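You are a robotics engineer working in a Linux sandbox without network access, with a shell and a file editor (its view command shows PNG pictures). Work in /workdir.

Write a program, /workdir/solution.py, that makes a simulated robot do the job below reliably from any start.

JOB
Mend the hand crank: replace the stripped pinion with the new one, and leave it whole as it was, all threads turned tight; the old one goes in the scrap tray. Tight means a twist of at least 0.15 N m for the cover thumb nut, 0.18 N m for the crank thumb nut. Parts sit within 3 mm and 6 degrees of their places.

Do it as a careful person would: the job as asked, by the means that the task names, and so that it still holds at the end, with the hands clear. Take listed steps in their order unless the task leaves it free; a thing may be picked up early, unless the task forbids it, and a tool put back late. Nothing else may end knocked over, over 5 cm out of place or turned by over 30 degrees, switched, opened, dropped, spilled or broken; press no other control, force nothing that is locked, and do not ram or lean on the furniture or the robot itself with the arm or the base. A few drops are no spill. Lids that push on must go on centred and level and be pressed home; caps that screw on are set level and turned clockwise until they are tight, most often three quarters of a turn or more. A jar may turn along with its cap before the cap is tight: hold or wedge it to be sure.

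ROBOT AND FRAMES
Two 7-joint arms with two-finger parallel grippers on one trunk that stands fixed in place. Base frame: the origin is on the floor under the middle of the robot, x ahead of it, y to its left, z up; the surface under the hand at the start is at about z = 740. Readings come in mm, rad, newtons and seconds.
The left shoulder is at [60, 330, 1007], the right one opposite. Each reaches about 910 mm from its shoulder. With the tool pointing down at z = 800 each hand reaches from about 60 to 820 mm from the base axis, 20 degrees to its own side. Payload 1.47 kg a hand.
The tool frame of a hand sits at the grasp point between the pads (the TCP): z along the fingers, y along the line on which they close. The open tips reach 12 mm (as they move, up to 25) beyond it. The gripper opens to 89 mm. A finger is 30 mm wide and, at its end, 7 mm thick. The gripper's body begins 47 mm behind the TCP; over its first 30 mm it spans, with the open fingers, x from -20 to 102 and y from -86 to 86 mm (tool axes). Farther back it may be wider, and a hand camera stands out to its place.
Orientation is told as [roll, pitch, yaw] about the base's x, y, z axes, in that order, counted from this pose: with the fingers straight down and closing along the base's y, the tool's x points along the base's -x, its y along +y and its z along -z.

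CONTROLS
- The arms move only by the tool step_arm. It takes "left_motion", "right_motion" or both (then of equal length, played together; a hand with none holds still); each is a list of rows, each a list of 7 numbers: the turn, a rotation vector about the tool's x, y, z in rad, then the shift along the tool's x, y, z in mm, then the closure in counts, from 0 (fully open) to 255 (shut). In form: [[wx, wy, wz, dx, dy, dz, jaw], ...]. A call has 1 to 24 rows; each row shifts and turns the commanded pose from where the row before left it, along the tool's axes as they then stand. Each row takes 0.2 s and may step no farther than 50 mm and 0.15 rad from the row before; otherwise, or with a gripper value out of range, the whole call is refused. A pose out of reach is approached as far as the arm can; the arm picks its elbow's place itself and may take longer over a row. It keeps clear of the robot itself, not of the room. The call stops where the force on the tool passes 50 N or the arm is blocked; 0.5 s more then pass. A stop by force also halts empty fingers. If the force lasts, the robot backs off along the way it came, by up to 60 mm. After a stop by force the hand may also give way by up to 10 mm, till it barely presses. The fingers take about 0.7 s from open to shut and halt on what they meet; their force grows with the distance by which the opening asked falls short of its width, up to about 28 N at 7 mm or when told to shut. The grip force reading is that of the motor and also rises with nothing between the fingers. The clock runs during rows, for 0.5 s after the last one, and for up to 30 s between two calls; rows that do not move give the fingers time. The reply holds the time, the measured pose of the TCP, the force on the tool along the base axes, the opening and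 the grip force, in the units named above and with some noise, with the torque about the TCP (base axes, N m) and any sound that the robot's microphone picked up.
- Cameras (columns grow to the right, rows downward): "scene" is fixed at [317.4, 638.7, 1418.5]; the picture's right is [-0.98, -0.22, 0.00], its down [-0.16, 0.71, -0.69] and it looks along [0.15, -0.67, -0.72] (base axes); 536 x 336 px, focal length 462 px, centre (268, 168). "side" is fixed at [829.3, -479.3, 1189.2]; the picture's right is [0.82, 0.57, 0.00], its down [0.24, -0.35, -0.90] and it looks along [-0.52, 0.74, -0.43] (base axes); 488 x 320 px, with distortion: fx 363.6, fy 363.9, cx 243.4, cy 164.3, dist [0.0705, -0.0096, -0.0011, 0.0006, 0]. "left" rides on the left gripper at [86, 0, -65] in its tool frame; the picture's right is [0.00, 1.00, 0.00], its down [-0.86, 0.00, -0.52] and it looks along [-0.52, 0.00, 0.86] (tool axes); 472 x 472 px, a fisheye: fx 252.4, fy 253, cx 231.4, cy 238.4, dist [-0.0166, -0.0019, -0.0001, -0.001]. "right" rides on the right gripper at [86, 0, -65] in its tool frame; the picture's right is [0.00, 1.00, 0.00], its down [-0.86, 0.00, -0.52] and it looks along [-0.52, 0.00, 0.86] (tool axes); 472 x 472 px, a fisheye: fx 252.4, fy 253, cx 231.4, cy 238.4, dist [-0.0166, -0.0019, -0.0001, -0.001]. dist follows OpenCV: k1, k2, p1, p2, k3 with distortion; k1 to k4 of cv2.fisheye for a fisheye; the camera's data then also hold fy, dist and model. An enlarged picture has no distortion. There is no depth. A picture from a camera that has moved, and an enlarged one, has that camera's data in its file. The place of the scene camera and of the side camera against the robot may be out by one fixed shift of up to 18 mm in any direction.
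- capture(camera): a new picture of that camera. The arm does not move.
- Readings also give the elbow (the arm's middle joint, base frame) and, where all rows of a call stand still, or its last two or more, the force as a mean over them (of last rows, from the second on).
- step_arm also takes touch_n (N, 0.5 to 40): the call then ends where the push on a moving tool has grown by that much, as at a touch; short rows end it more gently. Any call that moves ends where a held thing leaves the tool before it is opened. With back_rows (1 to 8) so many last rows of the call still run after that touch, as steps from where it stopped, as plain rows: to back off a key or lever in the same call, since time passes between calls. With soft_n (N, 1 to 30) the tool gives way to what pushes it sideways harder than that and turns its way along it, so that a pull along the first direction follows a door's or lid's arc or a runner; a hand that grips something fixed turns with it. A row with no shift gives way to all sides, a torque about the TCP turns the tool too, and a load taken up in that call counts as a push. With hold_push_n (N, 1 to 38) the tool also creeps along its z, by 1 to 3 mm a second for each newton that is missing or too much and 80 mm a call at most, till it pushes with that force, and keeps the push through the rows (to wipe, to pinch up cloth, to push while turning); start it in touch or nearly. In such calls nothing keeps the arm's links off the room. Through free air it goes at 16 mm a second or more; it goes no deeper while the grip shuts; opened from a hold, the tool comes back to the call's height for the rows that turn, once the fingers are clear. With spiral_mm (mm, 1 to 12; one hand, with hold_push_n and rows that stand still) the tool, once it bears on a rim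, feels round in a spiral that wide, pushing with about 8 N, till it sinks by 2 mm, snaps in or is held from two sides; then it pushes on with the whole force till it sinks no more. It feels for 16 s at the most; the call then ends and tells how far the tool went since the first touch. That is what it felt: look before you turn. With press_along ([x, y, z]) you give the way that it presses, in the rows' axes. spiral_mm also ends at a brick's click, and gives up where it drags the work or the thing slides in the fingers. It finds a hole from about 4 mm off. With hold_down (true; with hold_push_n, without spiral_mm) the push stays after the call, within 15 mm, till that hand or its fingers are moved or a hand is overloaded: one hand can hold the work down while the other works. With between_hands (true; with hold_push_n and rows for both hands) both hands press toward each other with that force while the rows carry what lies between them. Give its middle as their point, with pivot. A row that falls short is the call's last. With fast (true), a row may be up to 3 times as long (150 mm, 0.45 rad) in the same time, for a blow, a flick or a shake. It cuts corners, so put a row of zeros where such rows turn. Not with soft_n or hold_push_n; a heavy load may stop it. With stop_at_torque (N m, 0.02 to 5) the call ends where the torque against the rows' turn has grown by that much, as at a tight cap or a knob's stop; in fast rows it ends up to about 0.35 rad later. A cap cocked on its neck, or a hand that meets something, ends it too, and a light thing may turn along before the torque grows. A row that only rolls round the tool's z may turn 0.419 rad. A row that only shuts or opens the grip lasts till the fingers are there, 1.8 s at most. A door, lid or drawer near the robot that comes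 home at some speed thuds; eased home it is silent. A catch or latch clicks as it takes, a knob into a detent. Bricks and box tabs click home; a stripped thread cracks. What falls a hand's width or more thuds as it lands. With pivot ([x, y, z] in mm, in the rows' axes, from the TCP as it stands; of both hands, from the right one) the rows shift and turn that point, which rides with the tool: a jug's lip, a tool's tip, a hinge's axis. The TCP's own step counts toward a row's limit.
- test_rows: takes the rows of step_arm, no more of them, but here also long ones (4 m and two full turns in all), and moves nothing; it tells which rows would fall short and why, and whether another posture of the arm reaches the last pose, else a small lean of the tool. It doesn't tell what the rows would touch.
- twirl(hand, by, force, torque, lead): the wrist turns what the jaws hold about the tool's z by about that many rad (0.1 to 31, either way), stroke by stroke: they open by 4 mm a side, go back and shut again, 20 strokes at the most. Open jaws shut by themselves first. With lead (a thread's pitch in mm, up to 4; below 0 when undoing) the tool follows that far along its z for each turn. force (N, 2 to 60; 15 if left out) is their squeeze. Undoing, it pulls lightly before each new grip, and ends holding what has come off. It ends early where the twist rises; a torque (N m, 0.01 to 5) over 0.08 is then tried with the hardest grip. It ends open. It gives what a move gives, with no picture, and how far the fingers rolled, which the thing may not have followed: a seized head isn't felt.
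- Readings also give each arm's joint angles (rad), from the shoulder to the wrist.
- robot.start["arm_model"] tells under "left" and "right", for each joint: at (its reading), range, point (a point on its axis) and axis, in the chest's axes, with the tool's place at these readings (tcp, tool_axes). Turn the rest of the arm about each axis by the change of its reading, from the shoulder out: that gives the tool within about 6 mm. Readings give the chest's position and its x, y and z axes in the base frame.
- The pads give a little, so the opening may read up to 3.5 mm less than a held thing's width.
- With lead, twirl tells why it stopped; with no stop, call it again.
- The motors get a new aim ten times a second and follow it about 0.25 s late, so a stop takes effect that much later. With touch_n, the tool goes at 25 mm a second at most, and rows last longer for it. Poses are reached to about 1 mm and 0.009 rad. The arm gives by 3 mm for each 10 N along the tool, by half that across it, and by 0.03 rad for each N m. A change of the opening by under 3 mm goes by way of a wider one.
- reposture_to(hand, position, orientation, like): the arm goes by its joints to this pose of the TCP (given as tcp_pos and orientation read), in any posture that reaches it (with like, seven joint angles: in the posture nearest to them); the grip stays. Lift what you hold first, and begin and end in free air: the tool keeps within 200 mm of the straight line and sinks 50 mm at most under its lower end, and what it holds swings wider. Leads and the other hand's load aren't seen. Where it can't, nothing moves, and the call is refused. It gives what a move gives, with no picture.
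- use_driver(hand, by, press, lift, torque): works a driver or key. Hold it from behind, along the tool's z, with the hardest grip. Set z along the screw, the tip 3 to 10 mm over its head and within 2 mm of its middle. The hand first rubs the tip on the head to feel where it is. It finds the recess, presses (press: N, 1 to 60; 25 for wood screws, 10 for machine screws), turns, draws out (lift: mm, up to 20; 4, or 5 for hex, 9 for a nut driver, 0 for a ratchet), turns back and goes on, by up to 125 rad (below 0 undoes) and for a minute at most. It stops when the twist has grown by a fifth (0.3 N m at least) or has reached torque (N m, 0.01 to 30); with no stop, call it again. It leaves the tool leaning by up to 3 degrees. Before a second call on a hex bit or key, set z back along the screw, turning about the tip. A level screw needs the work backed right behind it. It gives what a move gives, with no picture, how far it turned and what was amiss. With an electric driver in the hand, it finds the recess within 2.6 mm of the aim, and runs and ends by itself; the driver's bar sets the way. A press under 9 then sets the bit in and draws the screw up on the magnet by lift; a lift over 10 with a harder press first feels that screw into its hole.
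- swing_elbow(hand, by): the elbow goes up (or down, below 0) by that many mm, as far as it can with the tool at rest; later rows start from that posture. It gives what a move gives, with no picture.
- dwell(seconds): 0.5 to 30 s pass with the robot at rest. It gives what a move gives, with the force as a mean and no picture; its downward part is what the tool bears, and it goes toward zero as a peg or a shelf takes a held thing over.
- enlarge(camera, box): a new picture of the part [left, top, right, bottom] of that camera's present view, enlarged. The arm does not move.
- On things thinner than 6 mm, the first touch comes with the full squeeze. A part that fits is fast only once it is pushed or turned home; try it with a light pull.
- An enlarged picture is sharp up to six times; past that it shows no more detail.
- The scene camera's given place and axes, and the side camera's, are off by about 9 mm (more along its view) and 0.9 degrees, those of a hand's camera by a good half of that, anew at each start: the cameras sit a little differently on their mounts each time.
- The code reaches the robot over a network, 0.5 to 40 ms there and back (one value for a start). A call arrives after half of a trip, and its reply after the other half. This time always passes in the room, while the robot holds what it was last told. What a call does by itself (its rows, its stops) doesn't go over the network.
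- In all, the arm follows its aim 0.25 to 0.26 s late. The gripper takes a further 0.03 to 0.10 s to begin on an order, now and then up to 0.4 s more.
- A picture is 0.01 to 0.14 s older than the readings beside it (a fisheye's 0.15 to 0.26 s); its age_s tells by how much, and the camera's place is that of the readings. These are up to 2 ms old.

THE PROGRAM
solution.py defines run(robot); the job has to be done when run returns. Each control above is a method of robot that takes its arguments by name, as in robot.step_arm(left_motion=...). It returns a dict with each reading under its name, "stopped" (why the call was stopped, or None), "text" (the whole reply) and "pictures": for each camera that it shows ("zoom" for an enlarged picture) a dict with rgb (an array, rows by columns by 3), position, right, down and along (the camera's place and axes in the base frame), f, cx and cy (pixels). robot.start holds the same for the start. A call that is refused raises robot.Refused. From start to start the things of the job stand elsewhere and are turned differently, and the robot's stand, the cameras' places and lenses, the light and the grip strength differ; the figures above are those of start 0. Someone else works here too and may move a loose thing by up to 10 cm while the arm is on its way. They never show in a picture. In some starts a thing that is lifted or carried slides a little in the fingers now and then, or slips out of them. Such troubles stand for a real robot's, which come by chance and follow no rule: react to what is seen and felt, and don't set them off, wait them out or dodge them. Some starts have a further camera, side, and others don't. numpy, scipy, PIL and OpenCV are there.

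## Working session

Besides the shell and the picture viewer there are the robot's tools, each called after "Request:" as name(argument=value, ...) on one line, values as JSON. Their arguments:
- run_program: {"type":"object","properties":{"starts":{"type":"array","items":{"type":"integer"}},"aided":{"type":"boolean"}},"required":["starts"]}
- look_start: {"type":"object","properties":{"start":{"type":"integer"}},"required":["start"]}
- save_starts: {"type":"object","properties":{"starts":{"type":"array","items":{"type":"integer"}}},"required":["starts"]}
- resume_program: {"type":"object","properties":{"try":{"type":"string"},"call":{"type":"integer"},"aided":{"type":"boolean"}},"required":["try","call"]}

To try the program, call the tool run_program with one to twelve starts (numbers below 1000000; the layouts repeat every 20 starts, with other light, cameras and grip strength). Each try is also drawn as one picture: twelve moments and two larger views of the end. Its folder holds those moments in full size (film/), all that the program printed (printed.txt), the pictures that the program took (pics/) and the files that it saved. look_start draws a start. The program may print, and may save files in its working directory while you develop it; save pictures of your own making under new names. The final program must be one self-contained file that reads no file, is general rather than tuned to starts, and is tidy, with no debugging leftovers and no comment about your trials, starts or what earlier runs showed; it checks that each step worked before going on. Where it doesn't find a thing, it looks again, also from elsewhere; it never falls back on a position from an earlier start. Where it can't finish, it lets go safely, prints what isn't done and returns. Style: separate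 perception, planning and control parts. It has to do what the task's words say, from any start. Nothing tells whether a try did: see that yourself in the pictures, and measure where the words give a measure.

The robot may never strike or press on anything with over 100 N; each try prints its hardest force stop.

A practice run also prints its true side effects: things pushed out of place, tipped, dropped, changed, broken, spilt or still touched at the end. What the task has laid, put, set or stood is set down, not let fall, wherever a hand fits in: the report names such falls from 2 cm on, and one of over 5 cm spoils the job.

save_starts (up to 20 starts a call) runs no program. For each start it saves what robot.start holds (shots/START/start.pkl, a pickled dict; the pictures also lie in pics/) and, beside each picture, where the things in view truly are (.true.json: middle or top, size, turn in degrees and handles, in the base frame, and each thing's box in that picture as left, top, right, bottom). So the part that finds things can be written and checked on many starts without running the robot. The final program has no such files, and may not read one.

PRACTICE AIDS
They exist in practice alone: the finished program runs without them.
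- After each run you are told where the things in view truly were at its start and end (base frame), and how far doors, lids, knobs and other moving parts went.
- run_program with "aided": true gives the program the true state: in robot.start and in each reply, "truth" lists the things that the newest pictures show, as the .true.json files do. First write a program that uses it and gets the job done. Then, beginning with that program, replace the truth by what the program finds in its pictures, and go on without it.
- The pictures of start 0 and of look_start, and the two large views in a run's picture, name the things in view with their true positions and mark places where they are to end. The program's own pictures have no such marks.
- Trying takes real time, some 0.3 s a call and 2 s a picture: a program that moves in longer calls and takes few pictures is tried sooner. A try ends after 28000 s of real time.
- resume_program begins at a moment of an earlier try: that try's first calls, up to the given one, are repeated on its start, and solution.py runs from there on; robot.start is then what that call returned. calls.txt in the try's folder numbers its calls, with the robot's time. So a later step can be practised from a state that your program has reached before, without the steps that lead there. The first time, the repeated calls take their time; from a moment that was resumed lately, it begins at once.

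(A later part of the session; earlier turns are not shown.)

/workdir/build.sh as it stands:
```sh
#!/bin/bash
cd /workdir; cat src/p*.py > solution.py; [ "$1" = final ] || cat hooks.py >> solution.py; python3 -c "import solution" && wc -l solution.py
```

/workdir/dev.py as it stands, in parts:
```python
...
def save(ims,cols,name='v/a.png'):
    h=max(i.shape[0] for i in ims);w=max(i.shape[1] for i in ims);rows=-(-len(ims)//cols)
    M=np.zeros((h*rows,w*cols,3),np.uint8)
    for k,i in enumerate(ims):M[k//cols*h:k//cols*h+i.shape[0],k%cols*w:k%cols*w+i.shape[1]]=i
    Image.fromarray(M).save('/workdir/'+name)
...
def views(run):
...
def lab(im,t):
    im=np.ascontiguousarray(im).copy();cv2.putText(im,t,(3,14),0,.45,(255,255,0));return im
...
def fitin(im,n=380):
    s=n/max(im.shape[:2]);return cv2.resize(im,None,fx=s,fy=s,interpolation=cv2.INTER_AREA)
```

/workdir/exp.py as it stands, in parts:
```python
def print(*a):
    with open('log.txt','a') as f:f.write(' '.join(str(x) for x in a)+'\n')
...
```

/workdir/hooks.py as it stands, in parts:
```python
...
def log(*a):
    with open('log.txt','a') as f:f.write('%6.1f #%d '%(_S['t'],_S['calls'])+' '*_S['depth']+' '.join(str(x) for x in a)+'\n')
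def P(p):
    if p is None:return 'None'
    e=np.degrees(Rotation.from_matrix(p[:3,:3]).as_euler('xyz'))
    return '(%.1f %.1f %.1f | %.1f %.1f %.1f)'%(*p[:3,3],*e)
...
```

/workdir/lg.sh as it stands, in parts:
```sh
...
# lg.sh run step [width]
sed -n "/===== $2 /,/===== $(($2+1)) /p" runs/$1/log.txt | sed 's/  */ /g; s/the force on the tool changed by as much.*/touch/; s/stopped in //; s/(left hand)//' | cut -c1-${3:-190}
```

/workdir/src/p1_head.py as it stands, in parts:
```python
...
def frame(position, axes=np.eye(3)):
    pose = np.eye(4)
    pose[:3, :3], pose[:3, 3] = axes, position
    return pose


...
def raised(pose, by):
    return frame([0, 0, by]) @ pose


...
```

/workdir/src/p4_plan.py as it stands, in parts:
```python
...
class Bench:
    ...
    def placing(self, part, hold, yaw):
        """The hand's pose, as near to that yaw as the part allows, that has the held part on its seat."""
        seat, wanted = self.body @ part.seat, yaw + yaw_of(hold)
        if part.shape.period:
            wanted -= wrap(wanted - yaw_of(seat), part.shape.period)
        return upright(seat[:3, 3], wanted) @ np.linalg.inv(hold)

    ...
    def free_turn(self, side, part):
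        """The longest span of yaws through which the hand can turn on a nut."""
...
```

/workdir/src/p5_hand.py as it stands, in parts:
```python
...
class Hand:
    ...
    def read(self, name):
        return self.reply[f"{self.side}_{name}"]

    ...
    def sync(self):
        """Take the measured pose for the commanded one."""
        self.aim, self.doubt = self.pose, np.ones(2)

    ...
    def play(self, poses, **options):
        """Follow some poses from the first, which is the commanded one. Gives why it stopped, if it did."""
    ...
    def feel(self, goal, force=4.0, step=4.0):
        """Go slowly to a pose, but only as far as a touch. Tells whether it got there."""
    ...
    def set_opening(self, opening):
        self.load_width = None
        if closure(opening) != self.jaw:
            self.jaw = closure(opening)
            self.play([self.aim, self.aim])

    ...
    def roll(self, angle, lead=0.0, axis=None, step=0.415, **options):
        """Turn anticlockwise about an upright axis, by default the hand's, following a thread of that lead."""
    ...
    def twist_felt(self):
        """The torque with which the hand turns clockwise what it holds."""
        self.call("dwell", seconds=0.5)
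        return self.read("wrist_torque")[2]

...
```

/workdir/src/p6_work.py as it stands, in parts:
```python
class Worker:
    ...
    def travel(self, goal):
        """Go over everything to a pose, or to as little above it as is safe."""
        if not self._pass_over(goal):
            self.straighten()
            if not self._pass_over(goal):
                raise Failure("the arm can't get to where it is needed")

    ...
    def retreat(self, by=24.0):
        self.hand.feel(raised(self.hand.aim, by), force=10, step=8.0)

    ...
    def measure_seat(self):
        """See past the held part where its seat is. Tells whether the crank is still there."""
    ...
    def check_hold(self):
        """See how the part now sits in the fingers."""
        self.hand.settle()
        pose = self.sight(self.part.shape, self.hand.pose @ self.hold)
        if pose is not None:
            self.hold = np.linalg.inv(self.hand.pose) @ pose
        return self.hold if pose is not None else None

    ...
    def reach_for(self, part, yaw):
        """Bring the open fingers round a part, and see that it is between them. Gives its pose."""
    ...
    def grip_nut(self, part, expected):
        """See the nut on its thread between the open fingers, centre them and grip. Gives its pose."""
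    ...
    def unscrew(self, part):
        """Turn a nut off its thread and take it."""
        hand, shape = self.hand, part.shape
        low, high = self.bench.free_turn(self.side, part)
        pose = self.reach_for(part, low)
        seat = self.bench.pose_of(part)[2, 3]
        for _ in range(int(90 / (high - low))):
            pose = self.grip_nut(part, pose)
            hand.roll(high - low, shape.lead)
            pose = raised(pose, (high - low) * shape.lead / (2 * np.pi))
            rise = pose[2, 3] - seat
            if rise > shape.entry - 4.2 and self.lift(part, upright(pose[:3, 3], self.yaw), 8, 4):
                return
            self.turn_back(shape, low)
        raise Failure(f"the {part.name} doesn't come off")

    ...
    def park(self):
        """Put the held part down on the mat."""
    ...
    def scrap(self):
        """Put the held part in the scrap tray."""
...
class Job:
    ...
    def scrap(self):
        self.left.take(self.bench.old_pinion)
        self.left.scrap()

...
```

```bash
cd /workdir; tail -5 runs/019_start22/calls.txt | cut -c1-600; cat runs/019_start22/printed.txt; ls runs/019_start22/film | head -30; cat dev.py; cat sv.py
```

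```text
308 427.4 s step_arm
309 430.7 s step_arm
310 432.4 s step_arm
311 435.1 s step_arm
312 436.2 s step_arm
Stopped: a part slipped out of the fingers. Not done: taking off the gear cover; scrapping the stripped pinion; putting on the new pinion; putting on the gear cover; putting on the cover thumb nut; putting on the cover thumb nut; putting on the crank arm; putting on the crank thumb nut; checking the crank.
00_0s.png
01_26s.png
02_51s.png
03_75s.png
04_97s.png
05_124s.png
06_148s.png
07_187s.png
08_236s.png
09_296s.png
10_369s.png
11_436s.png
import glob,pickle
for f in sorted(glob.glob('/workdir/src/p[1-4]_*.py')): exec(compile(open(f).read(),f,'exec'))
from PIL import Image
DOWN=np.diag([-1.,1,-1])
def load(d):return pickle.load(open(d+'/log.pkl','rb'))
def tool_of(p):return frame(p['tcp'],Rotation.from_euler('xyz',p['ori']).as_matrix()@DOWN)
def mk(p,mount=np.eye(4)):return View(p,mount,(tool_of(p),p['width']))
def T(L,name):
    for p in L:
        for t in p['truth'] or []:
            if t['name']==name:return t
def draw(view,edges,pose,scale=2,img=None,col=(255,0,255)):
    im=cv2.resize(np.ascontiguousarray(view.picture['rgb']),None,fx=scale,fy=scale,interpolation=cv2.INTER_CUBIC) if img is None else img
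    P=apply(pose,edges.points);u=edges.facing(pose,view.camera[:3,3])&view.shows(P)
    for q in view.project(P[u]):cv2.circle(im,tuple(np.round((q*scale-.5)*8).astype(int)),int(8*max(1,scale*.6)),col,-1,cv2.LINE_AA,3)
    return im
def ortho(view,pose,z,mid,half,cell,tick=10):
    g=level_grid([*mid,z],int(half/cell),cell);g=g[::-1]
    im=np.clip(np.exp(view.sample(view.project(apply(pose,g))))-20,0,255)
    im=(255*(im/255)**.7).astype(np.uint8).copy();n=len(g)
    for k in range(-200,200,tick):
        c=int(round((k-g[0,0,0])/cell));r=int(round((g[0,0,1]-k)/cell))
        if 0<=c<n:cv2.putText(im,str(k),(c-8,12),0,.35,(0,255,255))
        if 0<=r<n:cv2.putText(im,str(k),(0,r+3),0,.35,(0,255,255))
        for k2 in range(-200,200,tick):
            r=int(round((g[0,0,1]-k2)/cell))
            if 0<=c<n and 0<=r<n:cv2.drawMarker(im,(c,r),(255,0,0),0,5)
    return im
def save(ims,cols,name='v/a.png'):
    h=max(i.shape[0] for i in ims);w=max(i.shape[1] for i in ims);rows=-(-len(ims)//cols)
    M=np.zeros((h*rows,w*cols,3),np.uint8)
    for k,i in enumerate(ims):M[k//cols*h:k//cols*h+i.shape[0],k%cols*w:k%cols*w+i.shape[1]]=i
    Image.fromarray(M).save('/workdir/'+name)
np.set_printoptions(precision=2,suppress=True,linewidth=200)

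def views(run):
    out={}
    with open('/workdir/runs/%s/views.pkl'%run,'rb') as f:
        while True:
            try:d=pickle.load(f)
            except EOFError:break
            d['picture']['rgb']=cv2.imdecode(d['picture']['rgb'],1)
            v=View(d['picture'],d['mount'],d['hand'],d['opening']);v.d=d;v.run=run;v.tag='/'.join(x.split(':')[0] for x in d['stack']);v.step=d['step'];out[d['id']]=v
    return out
def lab(im,t):
    im=np.ascontiguousarray(im).copy();cv2.putText(im,t,(3,14),0,.45,(255,255,0));return im
def PP(p):
    return '(%.2f %.2f %.2f | %.1f %.1f %.1f)'%(*p[:3,3],*np.degrees(Rotation.from_matrix(p[:3,:3]).as_euler('xyz')))
gam=lambda im,g=.6:(255*(im/255.)**g).astype(np.uint8)
def fitin(im,n=380):
    s=n/max(im.shape[:2]);return cv2.resize(im,None,fx=s,fy=s,interpolation=cv2.INTER_AREA)
import sys
exec(open('/workdir/dev.py').read())
V=views(sys.argv[1]);ids=eval(sys.argv[2]);sc=float(sys.argv[4]) if len(sys.argv)>4 else .67
save([lab(cv2.resize(V[i].picture['rgb'],None,fx=sc,fy=sc,interpolation=cv2.INTER_AREA),'%d s%d %s'%(i,V[i].step,V[i].tag.split('/')[-1])) for i in ids if i in V],int(sys.argv[3]))
```

```bash
cd /workdir; cat > exp1.py <<'EOF'
w=job.left;b=job.bench;h=w.hand
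def steps(n,a,tag):
    out=[]
    for k in range(n):
        h.roll(a)
        t=h.read('wrist_torque')[2]
        out.append('%.3f:%.2f'%(h.read('orientation')[2],t))
    log('EXP',tag,' '.join(out))
for part in (b.crank_nut,b.cover_nuts[0]):
    low,high=b.free_turn('left',part)
    pose=w.reach_for(part,(low+high)/2)
    pose=w.grip_nut(part,pose)
    steps(16,0.03,'undo')
    h.roll(0.5)
    h.roll(-1.6,part.shape.lead,step=0.1,stop_at_torque=part.shape.torque)
    log('EXP stop',h.read('orientation')[2],h.read('wrist_torque')[2])
    log('EXP dwell',h.twist_felt(),h.twist_felt(),h.read('orientation')[2])
    steps(10,-0.02,'tighten')
    log('EXP dwell',h.twist_felt(),h.twist_felt(),h.read('orientation')[2])
    steps(16,0.03,'undo')
    h.roll(0.5)
    h.roll(-1.6,part.shape.lead,step=0.1,stop_at_torque=part.shape.torque)
    log('EXP stop',h.read('orientation')[2],h.read('wrist_torque')[2])
    steps(16,0.03,'undo')
    steps(30,-0.03,'tighten')
    h.set_opening(part.shape.width+8);w.retreat()
EOF
echo '{"last":1,"exp":"exp1.py"}' > cfg.json; ./build.sh
```

```text
1459 solution.py
```

Request:
run_program(starts=[21,23])

```text
start 21: the program ran to its end; ended at 246 s after 260 calls; force stops 0; side effects: none; picture: runs/020_start21/film.png
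truly, at the start (base frame, mm): hand crank body middle [344.0, 102.0, 796.0], turned -74.0 degrees; new pinion middle [527.0, 5.0, 760.0], turned -40.0 degrees; gear cover middle [348.0, 91.0, 793.0], turned -74.0 degrees; crank arm middle [337.0, 127.0, 843.0], turned -74.0 degrees; cover thumb nut middle [317.0, 47.0, 806.0], turned -74.0 degrees; cover thumb nut middle [396.0, 70.0, 806.0], turned -74.0 degrees; crank thumb nut middle [344.0, 103.0, 835.0], turned -74.0 degrees; scrap top [370.0, -106.0, 756.0], turned -86.0 degrees; scrap tray middle [370.0, -106.0, 763.0], turned -86.0 degrees; hand crank board middle [425.0, 90.0, 755.0], turned -90.0 degrees; hand crank leaflet middle [727.0, 93.0, 873.0], turned -98.0 degrees; blue shorts middle [596.0, -445.0, 771.0]; grey mending basket middle [610.0, -444.0, 770.0], turned -90.0 degrees
truly, at the end (base frame, mm): hand crank body middle [345.0, 102.0, 796.0], turned -74.0 degrees; new pinion middle [527.0, 5.0, 760.0], turned -40.0 degrees; gear cover middle [348.0, 91.0, 793.0], turned -74.0 degrees; crank arm middle [338.0, 127.0, 843.0], turned -75.0 degrees; cover thumb nut middle [317.0, 47.0, 806.0], turned -74.0 degrees; cover thumb nut middle [396.0, 70.0, 806.0], turned -96.0 degrees; crank thumb nut middle [344.0, 103.0, 835.0], turned -94.0 degrees; scrap top [370.0, -106.0, 756.0], turned -86.0 degrees; hand crank board middle [425.0, 90.0, 755.0], turned -90.0 degrees; scrap tray middle [370.0, -106.0, 763.0], turned -86.0 degrees; folded blue shorts middle [370.0, -622.0, 763.0], turned -90.0 degrees; hand crank leaflet middle [727.0, 93.0, 873.0], turned -98.0 degrees; folded blue shorts middle [356.0, -631.0, 747.0], turned -91.0 degrees; blue shorts middle [596.0, -445.0, 771.0];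 grey mending basket middle [610.0, -444.0, 770.0], turned -90.0 degrees

start 23: the program ran to its end; ended at 252 s after 259 calls; force stops 0; side effects: none; picture: runs/020_start23/film.png
truly, at the start (base frame, mm): hand crank body middle [490.0, 309.0, 796.0], turned -115.0 degrees; new pinion middle [419.0, 3.0, 760.0], turned -56.0 degrees; gear cover middle [485.0, 299.0, 793.0], turned -115.0 degrees; crank arm middle [501.0, 333.0, 843.0], turned -115.0 degrees; cover thumb nut middle [434.0, 286.0, 806.0], turned -115.0 degrees; cover thumb nut middle [508.0, 251.0, 806.0], turned -115.0 degrees; crank thumb nut middle [490.0, 310.0, 835.0], turned -115.0 degrees; scrap top [314.0, -38.0, 756.0], turned -165.0 degrees; scrap tray middle [314.0, -38.0, 763.0], turned -165.0 degrees; hand crank board middle [425.0, 190.0, 755.0], turned -90.0 degrees; hand crank leaflet middle [721.0, 218.0, 873.0], turned -87.0 degrees; blue shorts middle [596.0, -345.0, 771.0]; grey mending basket middle [610.0, -344.0, 770.0], turned -90.0 degrees; red t-shirt middle [615.0, 726.0, 776.0]
truly, at the end (base frame, mm): hand crank body middle [490.0, 310.0, 796.0], turned -115.0 degrees; new pinion middle [419.0, 3.0, 760.0], turned -56.0 degrees; gear cover middle [485.0, 299.0, 793.0], turned -115.0 degrees; crank arm middle [501.0, 333.0, 843.0], turned -116.0 degrees; cover thumb nut middle [434.0, 286.0, 806.0], turned -115.0 degrees; cover thumb nut middle [508.0, 252.0, 806.0], turned -136.0 degrees; crank thumb nut middle [490.0, 311.0, 835.0], turned -137.0 degrees; scrap top [314.0, -38.0, 756.0], turned -165.0 degrees; hand crank board middle [425.0, 190.0, 755.0], turned -90.0 degrees; hand crank leaflet middle [721.0, 218.0, 873.0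], turned -87.0 degrees; folded blue shorts middle [370.0, -522.0, 763.0], turned -90.0 degrees; folded blue shorts middle [356.0, -530.0, 747.0], turned -91.0 degrees; scrap tray middle [314.0, -38.0, 763.0], turned -165.0 degrees
```

```bash
cd /workdir; grep -h EXP runs/020_start21/log.txt | cut -c1-520; echo; grep -h EXP runs/020_start23/log.txt | cut -c1-520
```

```text
  83.7 #67 EXP undo 2.487:-0.08 2.522:-0.07 2.546:-0.04 2.576:-0.05 2.607:-0.05 2.637:0.00 2.669:-0.03 2.696:0.00 2.728:-0.03 2.758:-0.02 2.791:-0.02 2.820:-0.07 2.847:0.00 2.876:-0.03 2.906:-0.03 2.937:0.00
  89.0 #69 EXP stop 2.133 -0.15
  91.0 #71 EXP dwell -0.06 -0.06 2.138
  98.2 #81 EXP tighten 2.122:0.28 2.101:0.25 2.082:0.21 2.066:0.26 2.046:0.22 2.019:0.22 2.004:0.25 1.983:0.20 1.965:0.29 1.944:0.21
 100.3 #83 EXP dwell 0.12 0.06 1.941
 112.7 #99 EXP undo 1.953:-0.11 1.988:-0.19 2.021:-0.14 2.045:-0.17 2.079:-0.10 2.112:-0.04 2.138:-0.24 2.166:-0.21 2.194:-0.16 2.226:-0.20 2.260:-0.13 2.292:-0.13 2.318:-0.17 2.351:-0.07 2.381:-0.14 2.407:-0.12
 116.5 #101 EXP stop 2.133 -0.14
 129.1 #117 EXP undo 2.166:-0.04 2.194:-0.19 2.223:-0.12 2.253:-0.13 2.281:-0.19 2.316:-0.16 2.340:-0.13 2.377:-0.10 2.402:-0.09 2.438:-0.11 2.466:-0.08 2.491:-0.03 2.525:-0.07 2.555:-0.07 2.585:0.00 2.618:-0.07
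 150.7 #147 EXP tighten 2.594:0.06 2.559:0.07 2.534:0.07 2.506:0.05 2.471:0.09 2.447:0.14 2.414:0.04 2.386:0.10 2.352:0.09 2.325:0.10 2.297:0.08 2.269:0.17 2.234:0.20 2.206:0.20 2.178:0.23 2.148:0.22 2.119:0.21 2.087:0.26 2.059:0.23 2.030:0.27 1.997:0.28 1.965:0.29 1.934:0.23 1.903:0.22 1.873:0.22 1.843:0.16 1.810:0.15 1.787:0.13 1.754:0.18 1.728:0.22
 177.2 #178 EXP undo 2.923:-0.01 2.951:-0.06 2.981:-0.05 3.009:-0.03 3.045:0.01 3.074:0.00 3.103:-0.01 3.129:0.02 -3.122:-0.03 -3.091:-0.04 -3.059:-0.02 -3.033:-0.02 -3.002:-0.03 -2.969:-0.02 -2.937:-0.02 -2.912:0.01
 182.4 #180 EXP stop 2.587 -0.15
 184.4 #182 EXP dwell -0.11 -0.05 2.592
 192.4 #192 EXP tighten 2.578:0.09 2.557:0.22 2.543:0.19 2.522:0.26 2.501:0.28 2.480:0.23 2.460:0.23 2.440:0.17 2.424:0.25 2.404:0.21
 194.4 #194 EXP dwell 0.13 0.09 2.398
 206.0 #210 EXP undo 2.419:-0.08 2.442:-0.11 2.473:-0.10 2.503:-0.12 2.531:-0.21 2.558:-0.14 2.593:-0.23 2.620:-0.16 2.658:-0.16 2.690:-0.20 2.716:-0.14 2.747:-0.11 2.779:-0.14 2.807:-0.10 2.841:-0.05 2.869:-0.07
 209.9 #212 EXP stop 2.585 -0.16
 221.5 #228 EXP undo 2.618:-0.22 2.648:-0.11 2.679:-0.11 2.709:-0.08 2.737:-0.10 2.765:-0.14 2.794:-0.11 2.827:-0.08 2.859:-0.05 2.892:-0.07 2.922:-0.06 2.949:-0.08 2.983:-0.06 3.016:-0.04 3.042:-0.05 3.070:-0.02
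 243.1 #258 EXP tighten 3.046:0.03 3.014:0.02 2.988:0.05 2.958:0.07 2.927:0.05 2.897:0.08 2.864:0.08 2.833:0.09 2.810:0.12 2.775:0.07 2.747:0.12 2.714:0.14 2.690:0.08 2.657:0.17 2.628:0.20 2.600:0.24 2.573:0.24 2.536:0.19 2.508:0.23 2.482:0.31 2.452:0.22 2.417:0.26 2.396:0.28 2.361:0.19 2.332:0.27 2.300:0.24 2.271:0.24 2.238:0.21 2.206:0.19 2.180:0.18

  88.3 #66 EXP undo 3.087:-0.02 3.116:-0.05 -3.136:-0.08 -3.107:-0.03 -3.072:-0.05 -3.042:0.05 -3.017:0.00 -2.986:-0.04 -2.955:-0.05 -2.925:-0.03 -2.892:-0.01 -2.870:-0.04 -2.834:-0.02 -2.808:-0.03 -2.775:-0.01 -2.742:-0.04
  94.3 #68 EXP stop 2.62 -0.16
  96.3 #70 EXP dwell -0.04 -0.01 2.623
 104.3 #80 EXP tighten 2.609:0.15 2.590:0.28 2.573:0.23 2.552:0.27 2.531:0.22 2.513:0.30 2.494:0.29 2.475:0.25 2.456:0.23 2.431:0.19
 106.4 #82 EXP dwell 0.22 0.1 2.426
 118.0 #98 EXP undo 2.448:-0.16 2.480:-0.12 2.505:-0.14 2.539:-0.15 2.564:-0.12 2.601:-0.21 2.625:-0.17 2.655:-0.20 2.686:-0.32 2.716:-0.22 2.751:-0.12 2.774:-0.15 2.806:-0.16 2.841:-0.09 2.866:-0.10 2.899:-0.07
 122.0 #100 EXP stop 2.614 -0.18
 133.5 #116 EXP undo 2.644:-0.15 2.670:-0.20 2.703:-0.12 2.735:-0.16 2.765:-0.18 2.793:-0.12 2.822:-0.14 2.855:-0.13 2.882:-0.08 2.916:-0.09 2.946:-0.02 2.975:-0.04 3.009:-0.07 3.034:-0.04 3.070:-0.04 3.096:-0.05
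 157.5 #146 EXP tighten 3.073:0.06 3.038:0.06 3.007:0.07 2.981:0.06 2.953:0.03 2.922:0.10 2.896:0.14 2.861:0.07 2.836:0.07 2.801:0.10 2.780:0.18 2.749:0.20 2.714:0.21 2.683:0.17 2.653:0.19 2.627:0.22 2.597:0.22 2.564:0.23 2.536:0.29 2.507:0.25 2.475:0.19 2.447:0.27 2.417:0.26 2.384:0.22 2.354:0.21 2.325:0.19 2.295:0.20 2.265:0.17 2.232:0.14 2.201:0.10
 184.0 #177 EXP undo 2.122:-0.05 2.154:-0.06 2.187:-0.09 2.211:0.01 2.243:-0.02 2.274:-0.05 2.304:-0.01 2.333:0.00 2.365:-0.02 2.393:-0.04 2.424:-0.05 2.454:0.03 2.485:-0.03 2.517:-0.04 2.544:-0.06 2.578:0.00
 188.6 #179 EXP stop 1.807 -0.16
 190.7 #181 EXP dwell -0.06 -0.04 1.812
 197.9 #191 EXP tighten 1.801:0.25 1.782:0.27 1.761:0.23 1.742:0.26 1.723:0.24 1.702:0.30 1.679:0.25 1.658:0.20 1.641:0.25 1.621:0.17
 199.9 #193 EXP dwell 0.15 0.16 1.616
 211.6 #209 EXP undo 1.637:-0.13 1.668:-0.12 1.693:-0.15 1.728:-0.16 1.757:-0.13 1.787:-0.19 1.814:-0.15 1.843:-0.17 1.875:-0.15 1.902:-0.21 1.936:-0.21 1.965:-0.18 1.998:-0.13 2.028:-0.12 2.054:-0.12 2.089:-0.05
 215.7 #211 EXP stop 1.88 -0.16
 227.4 #227 EXP undo 1.909:-0.12 1.939:-0.10 1.971:-0.13 1.999:-0.15 2.032:-0.12 2.058:-0.06 2.091:-0.12 2.117:-0.04 2.152:-0.06 2.182:-0.05 2.211:-0.05 2.243:-0.04 2.269:-0.03 2.299:-0.03 2.330:-0.02 2.361:-0.02
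 249.1 #257 EXP tighten 2.337:0.04 2.309:0.10 2.271:0.05 2.246:0.03 2.216:0.03 2.189:0.06 2.155:0.09 2.129:0.08 2.096:0.10 2.070:0.14 2.037:0.03 2.007:0.19 1.978:0.15 1.946:0.11 1.918:0.21 1.888:0.21 1.857:0.23 1.829:0.18 1.803:0.28 1.773:0.23 1.743:0.25 1.710:0.25 1.681:0.26 1.653:0.27 1.617:0.17 1.591:0.19 1.560:0.14 1.529:0.21 1.496:0.13 1.471:0.12
```

```bash
cd /workdir; cat > t7.py <<'EOF'
exec(open('/workdir/dev.py').read())
V=views('019_start26')
print([(i,v.step,v.tag.split('/')[-1]) for i,v in V.items() if v.tag.split('/')[-1] not in('sight',)][:80])
ids=[i for i,v in V.items() if v.tag.endswith('measure_crank')]
ids=[ids[0],ids[2],ids[5],ids[6]]+[i for i,v in V.items() if v.tag.endswith('spot')][1:5:3]
save([lab(fitin(V[i].picture['rgb'],440),'%d s%d'%(i,V[i].step)) for i in ids],3)
EOF
python3 t7.py
```

```text
[(1, 0, 'survey'), (2, 0, 'survey'), (3, 0, 'survey'), (4, 0, 'survey'), (5, 0, 'find_crank'), (6, 0, 'calibrate'), (7, 0, 'calibrate'), (8, 0, 'calibrate'), (9, 0, 'calibrate'), (10, 0, 'calibrate'), (11, 1, 'measure_crank'), (22, 2, 'measure_crank'), (25, 3, 'measure_crank'), (37, 4, 'measure_crank'), (48, 5, 'measure_crank'), (51, 6, 'measure_crank'), (53, 6, 'find_tray'), (55, 7, 'spot'), (57, 7, 'measure_crank'), (59, 7, 'measure_seat'), (61, 8, 'spot'), (63, 8, 'measure_crank'), (65, 8, 'measure_seat'), (67, 9, 'spot'), (69, 9, 'measure_crank'), (71, 9, 'measure_seat'), (80, 10, 'spot'), (82, 10, 'measure_crank'), (84, 10, 'measure_seat'), (85, 10, 'measure_crank'), (87, 10, 'measure_seat'), (96, 11, 'spot'), (98, 11, 'measure_crank'), (100, 11, 'measure_seat'), (101, 11, 'measure_crank'), (103, 11, 'measure_seat'), (105, 12, 'spot'), (107, 12, 'measure_crank'), (109, 12, 'measure_seat'), (118, 13, 'measure_crank')]
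```

View /workdir/v/a.png

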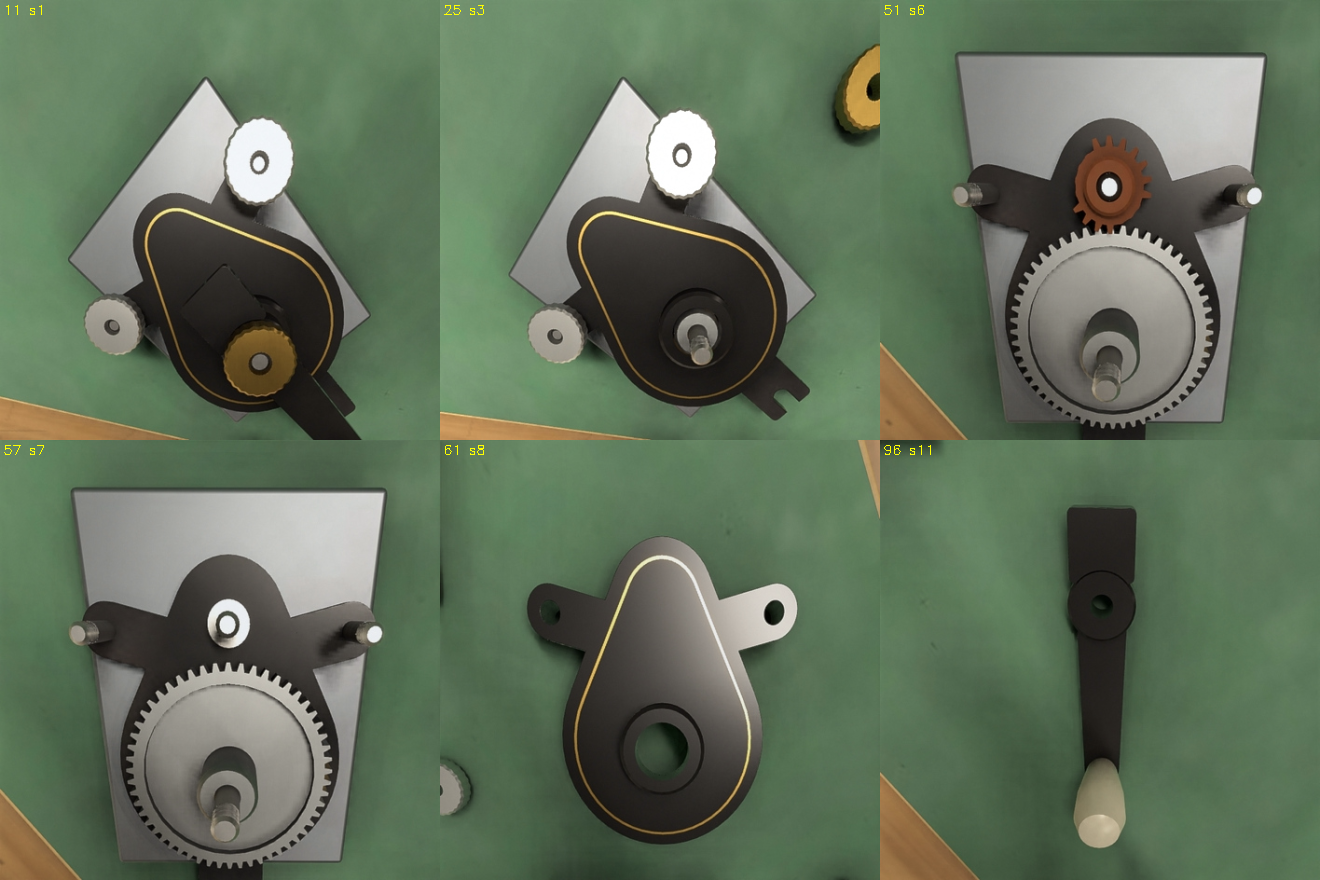

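```bash
cd /workdir; python3 - <<'EOF'
s=open('src/p6_work.py').read()
s=s.replace("if rise > shape.entry - 4.2 and","if rise > shape.entry - 6 and")
open('src/p6_work.py','w').write(s)
EOF
cat > exp1.py <<'EOF'
w=job.left;b=job.bench;h=w.hand
for part in (b.crank_nut,b.crank_arm,b.cover_nuts[0],b.cover_nuts[1],b.cover,b.old_pinion):
    (w.unscrew if part.shape.lead else w.take)(part)
    yaw=w.yaw
    if part is not b.cover_nuts[1]:
        w.travel(raised(b.placing(part,w.hold,yaw),part.shape.entry+22))
        w.check_hold();w.measure_seat()
        mouth0=raised(b.placing(part,w.hold,yaw),part.shape.entry)
        out=[]
        for dx,dy in [(0,0),(1,0),(-1,0),(0,1),(0,-1),(2,0),(-2,0),(0,2),(0,-2)]:
            mouth=mouth0@frame([dx,dy,0])
            h.feel(raised(mouth,4),15,step=4.0);h.feel(raised(mouth,2),step=2.0)
            h.feel(raised(mouth,-6.5),5.0,1.0)
            rel=np.linalg.inv(mouth0)@h.pose
            out.append('(%d %d: %.1f %.1f %.1f)'%(dx,dy,*rel[:3,3]))
            h.feel(raised(mouth,3),15)
        log('EXP',part.name,' '.join(out))
        for dx,dy in [(2.5,0),(-1.5,2)]:
            w.check_hold();hold=w.hold
            mouth=raised(b.placing(part,w.hold,yaw),part.shape.entry)@frame([dx,dy,0])
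            h.feel(raised(mouth,4),15,step=4.0);h.feel(raised(mouth,-6.5),5.0,1.0)
            z0=h.pose[2,3]-mouth[2,3];t0=h.reply['time_s']
            h.play([h.aim]*3,hold_push_n=8,spiral_mm=3.5,press_along=(h.aim[2,:3]*[1,-1,1]*[1,1,-1]*[1,-1,1]).round(3).tolist())
            h.sync()
            rel=np.linalg.inv(mouth@frame([-dx,-dy,0]))@h.pose
            txt=h.reply['stopped'];t1=h.reply['time_s']
            w.check_hold()
            log('EXP spiral',part.name,dx,dy,'z0 %.1f'%z0,P(rel),'t %.1f'%(t1-t0),txt,P(np.linalg.inv(hold)@w.hold))
            h.feel(raised(h.aim,mouth[2,3]+6-h.aim[2,3]),15)
    if part is not b.old_pinion:w.park()
w.scrap()
EOF
./build.sh
```

```text
1459 solution.py
```

Request:
run_program(starts=[25,26,27])

```text
start 25: the program ran to its end; ended at 199 s after 151 calls; force stops 0; side effects: none; picture: runs/021_start25/film.png
truly, at the start (base frame, mm): hand crank body middle [540.0, 149.0, 796.0], turned -122.0 degrees; new pinion middle [421.0, -69.0, 760.0], turned 14.0 degrees; gear cover middle [534.0, 139.0, 793.0], turned -122.0 degrees; crank arm middle [554.0, 171.0, 843.0], turned -122.0 degrees; cover thumb nut middle [482.0, 132.0, 806.0], turned -122.0 degrees; cover thumb nut middle [551.0, 89.0, 806.0], turned -122.0 degrees; crank thumb nut middle [541.0, 149.0, 835.0], turned -122.0 degrees; scrap top [365.0, 70.0, 756.0], turned 148.0 degrees; scrap tray middle [365.0, 70.0, 763.0], turned 148.0 degrees; hand crank board middle [475.0, 140.0, 755.0], turned -90.0 degrees; blue shorts middle [646.0, -395.0, 771.0]; hand crank leaflet middle [767.0, 193.0, 873.0], turned -93.0 degrees; grey mending basket middle [660.0, -394.0, 770.0], turned -90.0 degrees
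truly, at the end (base frame, mm): hand crank body middle [540.0, 149.0, 796.0], turned -122.0 degrees; new pinion middle [421.0, -69.0, 760.0], turned 14.0 degrees; gear cover middle [534.0, 139.0, 793.0], turned -122.0 degrees; crank arm middle [555.0, 172.0, 842.0], turned -122.0 degrees; cover thumb nut middle [482.0, 132.0, 806.0], turned -122.0 degrees; cover thumb nut middle [551.0, 89.0, 806.0], turned -122.0 degrees; crank thumb nut middle [567.0, 176.0, 829.0], turned -175.0 degrees; scrap top [365.0, 70.0, 756.0], turned 148.0 degrees; hand crank board middle [475.0, 140.0, 755.0], turned -90.0 degrees; hand crank leaflet middle [767.0, 193.0, 873.0], turned -93.0 degrees; scrap tray middle [365.0, 70.0, 763.0], turned 148.0 degrees; folded blue shorts middle [420.0, -572.0, 763.0], turned -90.0 degrees; folded blue shorts middle [406.0, -580.0, 747.0], turned -91.0 degrees
Stopped: a part slipped out of the fingers. Not done: exp.

start 26: the program ran to its end; ended at 921 s after 625 calls; force stops 0; side effects: none; picture: runs/021_start26/film.png
truly, at the start (base frame, mm): hand crank body middle [531.0, 192.0, 796.0], turned -122.0 degrees; new pinion middle [367.0, -40.0, 760.0], turned 161.0 degrees; gear cover middle [525.0, 182.0, 793.0], turned -122.0 degrees; crank arm middle [545.0, 214.0, 843.0], turned -122.0 degrees; cover thumb nut middle [472.0, 175.0, 806.0], turned -122.0 degrees; cover thumb nut middle [541.0, 132.0, 806.0], turned -122.0 degrees; crank thumb nut middle [531.0, 193.0, 835.0], turned -122.0 degrees; scrap top [497.0, -83.0, 756.0], turned 138.0 degrees; scrap tray middle [497.0, -83.0, 763.0], turned 138.0 degrees; hand crank board middle [475.0, 140.0, 755.0], turned -90.0 degrees; blue shorts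 middle [646.0, -395.0, 771.0]
truly, at the end (base frame, mm): hand crank body middle [529.0, 193.0, 796.0], turned -122.0 degrees; large gear middle [530.0, 194.0, 795.0], turned -122.0 degrees; new pinion middle [367.0, -40.0, 760.0], turned 161.0 degrees; gear cover middle [441.0, 49.0, 769.0], turned -168.0 degrees; crank arm middle [509.0, 357.0, 782.0], turned -122.0 degrees; cover thumb nut middle [393.0, 191.0, 759.0], turned 102.0 degrees; cover thumb nut middle [553.0, 31.0, 759.0], turned 102.0 degrees; crank thumb nut middle [433.0, 252.0, 759.0], turned 102.0 degrees; stripped pinion middle [496.0, -82.0, 764.0], turned -133.0 degrees; scrap top [497.0, -83.0, 756.0], turned 138.0 degrees; scrap tray middle [497.0, -83.0, 763.0], turned 138.0 degrees; hand crank board middle [475.0, 140.0, 755.0], turned -90.0 degrees; folded blue shorts middle [420.0, -572.0, 763.0], turned -90.0 degrees; folded blue shorts middle [406.0, -581.0, 747.0], turned -91.0 degrees; blue shorts middle [646.0, -395.0, 771.0]; grey mending basket middle [660.0, -394.0, 770.0], turned -90.0 degrees

start 27: the program ran to its end; ended at 917 s after 619 calls; force stops 0; side effects: none; picture: runs/021_start27/film.png
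truly, at the start (base frame, mm): hand crank body middle [631.0, 141.0, 796.0], turned -96.0 degrees; new pinion middle [696.0, 261.0, 760.0], turned -60.0 degrees; gear cover middle [629.0, 130.0, 793.0], turned -95.0 degrees; crank arm middle [633.0, 167.0, 843.0], turned -96.0 degrees; cover thumb nut middle [585.0, 101.0, 806.0], turned -96.0 degrees; cover thumb nut middle [667.0, 93.0, 806.0], turned -96.0 degrees; crank thumb nut middle [631.0, 142.0, 835.0], turned -96.0 degrees; scrap top [505.0, -50.0, 756.0], turned -90.0 degrees; scrap tray middle [505.0, -50.0, 763.0], turned -90.0 degrees; hand crank board middle [575.0, 240.0, 755.0], turned -90.0 degrees
truly, at the end (base frame, mm): hand crank body middle [630.0, 142.0, 796.0], turned -95.0 degrees; large gear middle [630.0, 143.0, 795.0], turned -95.0 degrees; new pinion middle [696.0, 261.0, 760.0], turned -60.0 degrees; gear cover middle [651.0, 397.0, 769.0], turned -96.0 degrees; crank arm middle [535.0, 278.0, 782.0], turned -95.0 degrees; cover thumb nut middle [612.0, 289.0, 759.0], turned 128.0 degrees; cover thumb nut middle [512.0, 70.0, 759.0], turned 162.0 degrees; crank thumb nut middle [514.0, 149.0, 759.0], turned 125.0 degrees; stripped pinion middle [508.0, -48.0, 764.0], turned 170.0 degrees; scrap top [505.0, -50.0, 756.0], turned -90.0 degrees; scrap tray middle [505.0, -50.0, 763.0], turned -90.0 degrees; hand crank board middle [575.0, 240.0, 755.0], turned -90.0 degrees; blue shorts middle [746.0, -295.0, 771.0]; grey mending basket middle [760.0, -294.0, 770.0], turned -90.0 degrees; folded blue shorts middle [520.0, -472.0, 763.0], turned -90.0 degrees; folded blue shorts middle [506.0, -480.0, 747.0], turned -91.0 degrees
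```

```bash
cd /workdir; for s in 25 26 27; do grep -h EXP runs/021_start$s/log.txt | sed 's/  */ /g; s/(left hand)//' | cut -c1-330; echo; done; tail -8 runs/021_start25/log.txt | cut -c1-260
```

```text
 190.6 #146 EXP crank thumb nut (0 0: -0.1 0.1 -4.5) (1 0: 0.2 0.0 -4.4) (-1 0: -0.9 -0.2 -1.0) (0 1: 0.3 -0.1 -4.1) (0 -1: -0.6 -0.4 -1.7) (2 0: 0.5 -0.2 -4.1) (-2 0: -2.5 -0.5 0.3) (0 2: -0.3 2.2 0.3) (0 -2: -0.1 -2.3 0.4)

 192.2 #146 EXP crank thumb nut (0 0: -0.2 0.0 -4.3) (1 0: 0.1 0.0 -4.2) (-1 0: -1.0 -0.1 -0.7) (0 1: 0.4 -0.1 -4.1) (0 -1: -0.5 -1.0 -0.5) (2 0: 0.6 -0.1 -4.0) (-2 0: -2.6 0.4 0.9) (0 2: -0.8 1.8 0.6) (0 -2: 0.1 -1.8 0.3)
 206.0 #153 EXP spiral crank thumb nut 2.5 0 z0 -4.7 (0.5 -1.1 75.7 | 1.8 -1.7 -0.0) t 8.1 None (-0.4 -0.3 -0.5 | -0.0 0.2 -0.0)
 228.1 #161 EXP spiral crank thumb nut -1.5 2 z0 0.0 (-2.1 1.7 80.0 | -0.0 0.0 -0.0) t 12.6 None (-0.4 -0.1 -0.3 | -0.0 0.0 -0.0)
 309.2 #226 EXP crank arm (0 0: -0.0 0.4 -5.6) (1 0: 0.6 0.3 -1.4) (-1 0: 0.0 0.3 -1.8) (0 1: -0.1 0.5 -1.3) (0 -1: 0.7 -0.9 -5.9) (2 0: 1.1 0.3 -1.2) (-2 0: -1.2 -0.1 -1.3) (0 2: -0.5 1.2 -0.8) (0 -2: 0.1 -1.2 -2.0)
 327.0 #233 EXP spiral crank arm 2.5 0 z0 0.5 (-6.6 0.7 79.6 | 0.2 -0.2 -0.0) t 12.6 None (0.3 -0.1 0.2 | 0.0 -0.4 0.0)
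 349.4 #241 EXP spiral crank arm -1.5 2 z0 0.1 (-11.0 2.5 79.1 | -0.2 0.1 -0.0) t 12.6 None (-0.3 -0.1 0.3 | -0.0 -0.5 -0.1)
 505.5 #361 EXP cover thumb nut (0 0: -0.2 0.0 -4.5) (1 0: 0.0 0.1 -4.5) (-1 0: -0.7 0.4 -0.4) (0 1: 0.4 0.9 -4.4) (0 -1: -0.3 -0.4 0.3) (2 0: 1.5 1.3 -0.9) (-2 0: -2.4 -0.2 0.6) (0 2: 0.6 1.6 -4.0) (0 -2: -0.2 -1.6 0.9)
 522.7 #368 EXP spiral cover thumb nut 2.5 0 z0 0.6 (2.0 -0.6 80.5 | 0.2 0.2 0.1) t 12.6 None (-0.7 -0.2 -0.8 | -0.0 0.1 -0.0)
 544.9 #376 EXP spiral cover thumb nut -1.5 2 z0 0.3 (-1.8 2.0 79.6 | -0.2 -0.1 -0.4) t 12.5 None (-0.5 -0.0 -0.3 | -0.0 0.2 -0.0)
 740.5 #519 EXP gear cover (0 0: -0.5 -0.0 -7.2) (1 0: 0.9 -0.5 -6.6) (-1 0: -0.4 -0.2 -7.0) (0 1: -0.7 0.9 -5.2) (0 -1: 0.1 -1.2 -6.4) (2 0: 1.5 -0.0 -6.3) (-2 0: -2.7 -0.7 -6.6) (0 2: -0.1 2.5 -6.3) (0 -2: -0.4 -2.2 -6.2)
 758.9 #526 EXP spiral gear cover 2.5 0 z0 -6.7 (-4.1 0.4 72.3 | -0.3 -0.2 0.1) t 12.5 None (3.5 -0.4 0.2 | -0.0 -6.9 0.2)
 781.4 #534 EXP spiral gear cover -1.5 2 z0 -4.1 (-17.3 2.6 72.8 | 0.1 0.2 -0.0) t 12.6 None (1.4 0.3 -0.1 | -0.0 -2.2 -0.2)
 861.1 #597 EXP stripped pinion (0 0: -0.4 -0.3 -7.1) (1 0: 0.5 0.3 -6.2) (-1 0: -0.7 0.0 -6.2) (0 1: -0.3 0.5 -6.7) (0 -1: 0.1 -0.6 -6.6) (2 0: 0.4 0.3 -7.1) (-2 0: -0.7 0.0 -2.4) (0 2: -0.2 0.7 -2.4) (0 -2: 0.1 -0.5 -6.2)
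 878.7 #604 EXP spiral stripped pinion 2.5 0 z0 0.1 (3.2 0.3 80.0 | -0.1 0.0 -0.1) t 12.5 None (-0.1 -0.2 0.3 | 0.0 -0.0 -0.0)
 901.2 #612 EXP spiral stripped pinion -1.5 2 z0 0.5 (-1.1 1.3 80.5 | -0.1 0.0 0.4) t 12.6 None (-0.3 -0.1 -0.5 | 0.0 -0.1 -0.0)

 193.9 #144 EXP crank thumb nut (0 0: -0.2 -0.2 -4.6) (1 0: 0.1 0.1 -4.6) (-1 0: -1.0 -0.2 -1.4) (0 1: -0.1 -0.1 -4.4) (0 -1: -0.2 -0.7 -1.4) (2 0: 0.5 0.1 -4.5) (-2 0: -2.4 -0.5 0.2) (0 2: 0.6 0.2 -4.1) (0 -2: 0.1 -2.6 0.3)
 207.7 #151 EXP spiral crank thumb nut 2.5 0 z0 -4.4 (-0.2 -0.3 75.3 | -0.5 -0.9 0.4) t 8.3 None (-0.5 -0.3 -0.2 | 0.0 -0.4 -0.0)
 230.0 #159 EXP spiral crank thumb nut -1.5 2 z0 0.3 (-1.9 1.6 80.2 | -0.1 -0.4 0.1) t 12.5 None (-0.7 -0.0 -0.7 | -0.0 0.3 0.0)
 310.2 #224 EXP crank arm (0 0: 0.7 0.6 -6.2) (1 0: 1.1 0.3 -6.0) (-1 0: -0.1 -0.4 -7.5) (0 1: 0.0 0.3 -5.1) (0 -1: 0.8 -0.6 -7.1) (2 0: 2.4 0.6 0.3) (-2 0: -2.0 0.6 0.0) (0 2: -0.4 2.2 0.0) (0 -2: 0.6 -0.8 -5.3)
 327.9 #231 EXP spiral crank arm 2.5 0 z0 0.3 (-3.6 -0.0 80.0 | 0.2 -0.1 0.0) t 12.5 None (0.4 0.1 -0.1 | -0.0 -0.4 -0.1)
 350.5 #239 EXP spiral crank arm -1.5 2 z0 0.1 (-7.2 1.7 79.4 | 0.2 0.0 -0.1) t 12.5 None (0.1 -0.1 0.3 | 0.0 -0.4 0.0)
 504.1 #356 EXP cover thumb nut (0 0: -0.1 0.1 -4.9) (1 0: -0.2 0.0 -4.8) (-1 0: -1.1 -0.4 -1.2) (0 1: -0.1 0.4 -4.9) (0 -1: -0.2 0.2 -4.6) (2 0: 2.1 -0.3 -0.1) (-2 0: -1.2 0.2 -0.8) (0 2: -0.7 2.2 0.3) (0 -2: -0.0 -0.9 -0.9)
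 517.7 #363 EXP spiral cover thumb nut 2.5 0 z0 -4.9 (0.2 -0.3 75.2 | 0.0 -0.1 -0.1) t 8.3 None (-0.2 -0.3 -0.2 | 0.0 -0.2 -0.0)
 539.9 #371 EXP spiral cover thumb nut -1.5 2 z0 -0.1 (-2.8 2.0 80.2 | 0.0 -0.2 -0.1) t 12.5 None (0.2 0.0 0.1 | 0.0 -0.2 -0.0)
 736.8 #514 EXP gear cover (0 0: -0.2 -0.7 -6.1) (1 0: 1.3 -0.2 -6.4) (-1 0: -0.6 0.1 -7.0) (0 1: 0.7 0.7 -7.2) (0 -1: 0.4 -0.8 -6.9) (2 0: 1.7 -0.6 -5.9) (-2 0: -1.9 -0.4 -7.5) (0 2: -0.9 2.2 -4.7) (0 -2: -0.4 -1.9 -4.8)
 755.1 #521 EXP spiral gear cover 2.5 0 z0 -6.3 (-2.8 1.2 72.4 | -0.2 0.0 0.1) t 12.5 None (2.8 -0.2 0.1 | 0.0 -5.3 0.1)
 777.9 #529 EXP spiral gear cover -1.5 2 z0 -4.6 (-13.6 2.1 74.7 | 0.2 -0.0 -0.1) t 12.5 None (1.9 0.3 -0.1 | -0.0 -2.4 -0.0)
 856.7 #591 EXP stripped pinion (0 0: 0.1 -0.1 -6.6) (1 0: 0.5 -0.4 -5.4) (-1 0: -0.1 -0.4 -5.3) (0 1: 0.0 0.3 -7.4) (0 -1: 0.1 -0.6 -6.1) (2 0: 2.1 0.7 -0.0) (-2 0: -0.4 -0.3 -6.2) (0 2: 0.1 1.2 -1.0) (0 -2: 0.0 -0.9 -5.0)
 874.5 #598 EXP spiral stripped pinion 2.5 0 z0 -0.1 (2.6 0.5 79.8 | 0.0 0.1 -0.1) t 12.5 None (-0.2 -0.1 -0.2 | -0.0 0.1 -0.1)
 897.1 #606 EXP spiral stripped pinion -1.5 2 z0 -2.4 (-1.1 1.1 77.8 | 0.0 0.1 -0.1) t 12.5 None (-0.4 0.1 -0.1 | -0.0 -0.0 -0.1)

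 190.6 #146 EXP crank thumb nut (0 0: -0.1 0.1 -4.5) (1 0: 0.2 0.0 -4.4) (-1 0: -0.9 -0.2 -1.0) (0 1: 0.3 -0.1 -4.1) (0 -1: -0.6 -0.4 -1.7) (2 0: 0.5 -0.2 -4.1) (-2 0: -2.5 -0.5 0.3) (0 2: -0.3 2.2 0.3) (0 -2: -0.1 -2.3 0.4)
 191.6 #148   < fit_gripped v23 CRANK_NUT (542.8 150.1 842.7 | 0.1 0.1 128.1) = [(542.8 149.7 842.3 | 0.1 -0.5 128.1) 0.95]
 191.6 #148  < sight CRANK_NUT (542.8 150.1 842.7 | 0.1 0.1 128.1) = (542.8 149.7 842.3 | 0.1 -0.5 128.1)
 191.6 #148 < check_hold  = (-1.0 0.2 -30.0 | 0.0 -0.7 -0.1)
 192.4 #149 . l rows1 {'touch_n': 15} [539.1, 152.3, 873.9] [-0.002, -0.003, -0.904] F [0.3, -0.4, -1.2] Tz 0.01 w 26.8 j [ 0.65  0.25 -0.31  2.52]  
 195.1 #150 . l rows11 {'touch_n': 5.0} [540.5, 150.3, 865.6] [0.002, -0.017, -0.904] F [1.1, -1.7, 0.0] Tz 0.0 w 26.8 j [ 0.65  0.26 -0.31  2.51] STOP stopped in row 11 (left hand): the force on the tool changed by as much as was asked; the commanded pose now
 199.2 #151 . l rows2 {'hold_push_n': 8, 'spiral_mm': 3.5, 'press_along': [-0.017, -0.002, -1.0]} [540.3, 150.5, 915.6] [-0.003, 0.007, -0.895] F [0.3, -0.7, 1.0] Tz 0.02 w 0.0 j [ 0.65  0.21 -0.32  2.55] STOP stopped in row 2 (left hand): the held thing left 
 199.2 #151 END cpu 15
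```

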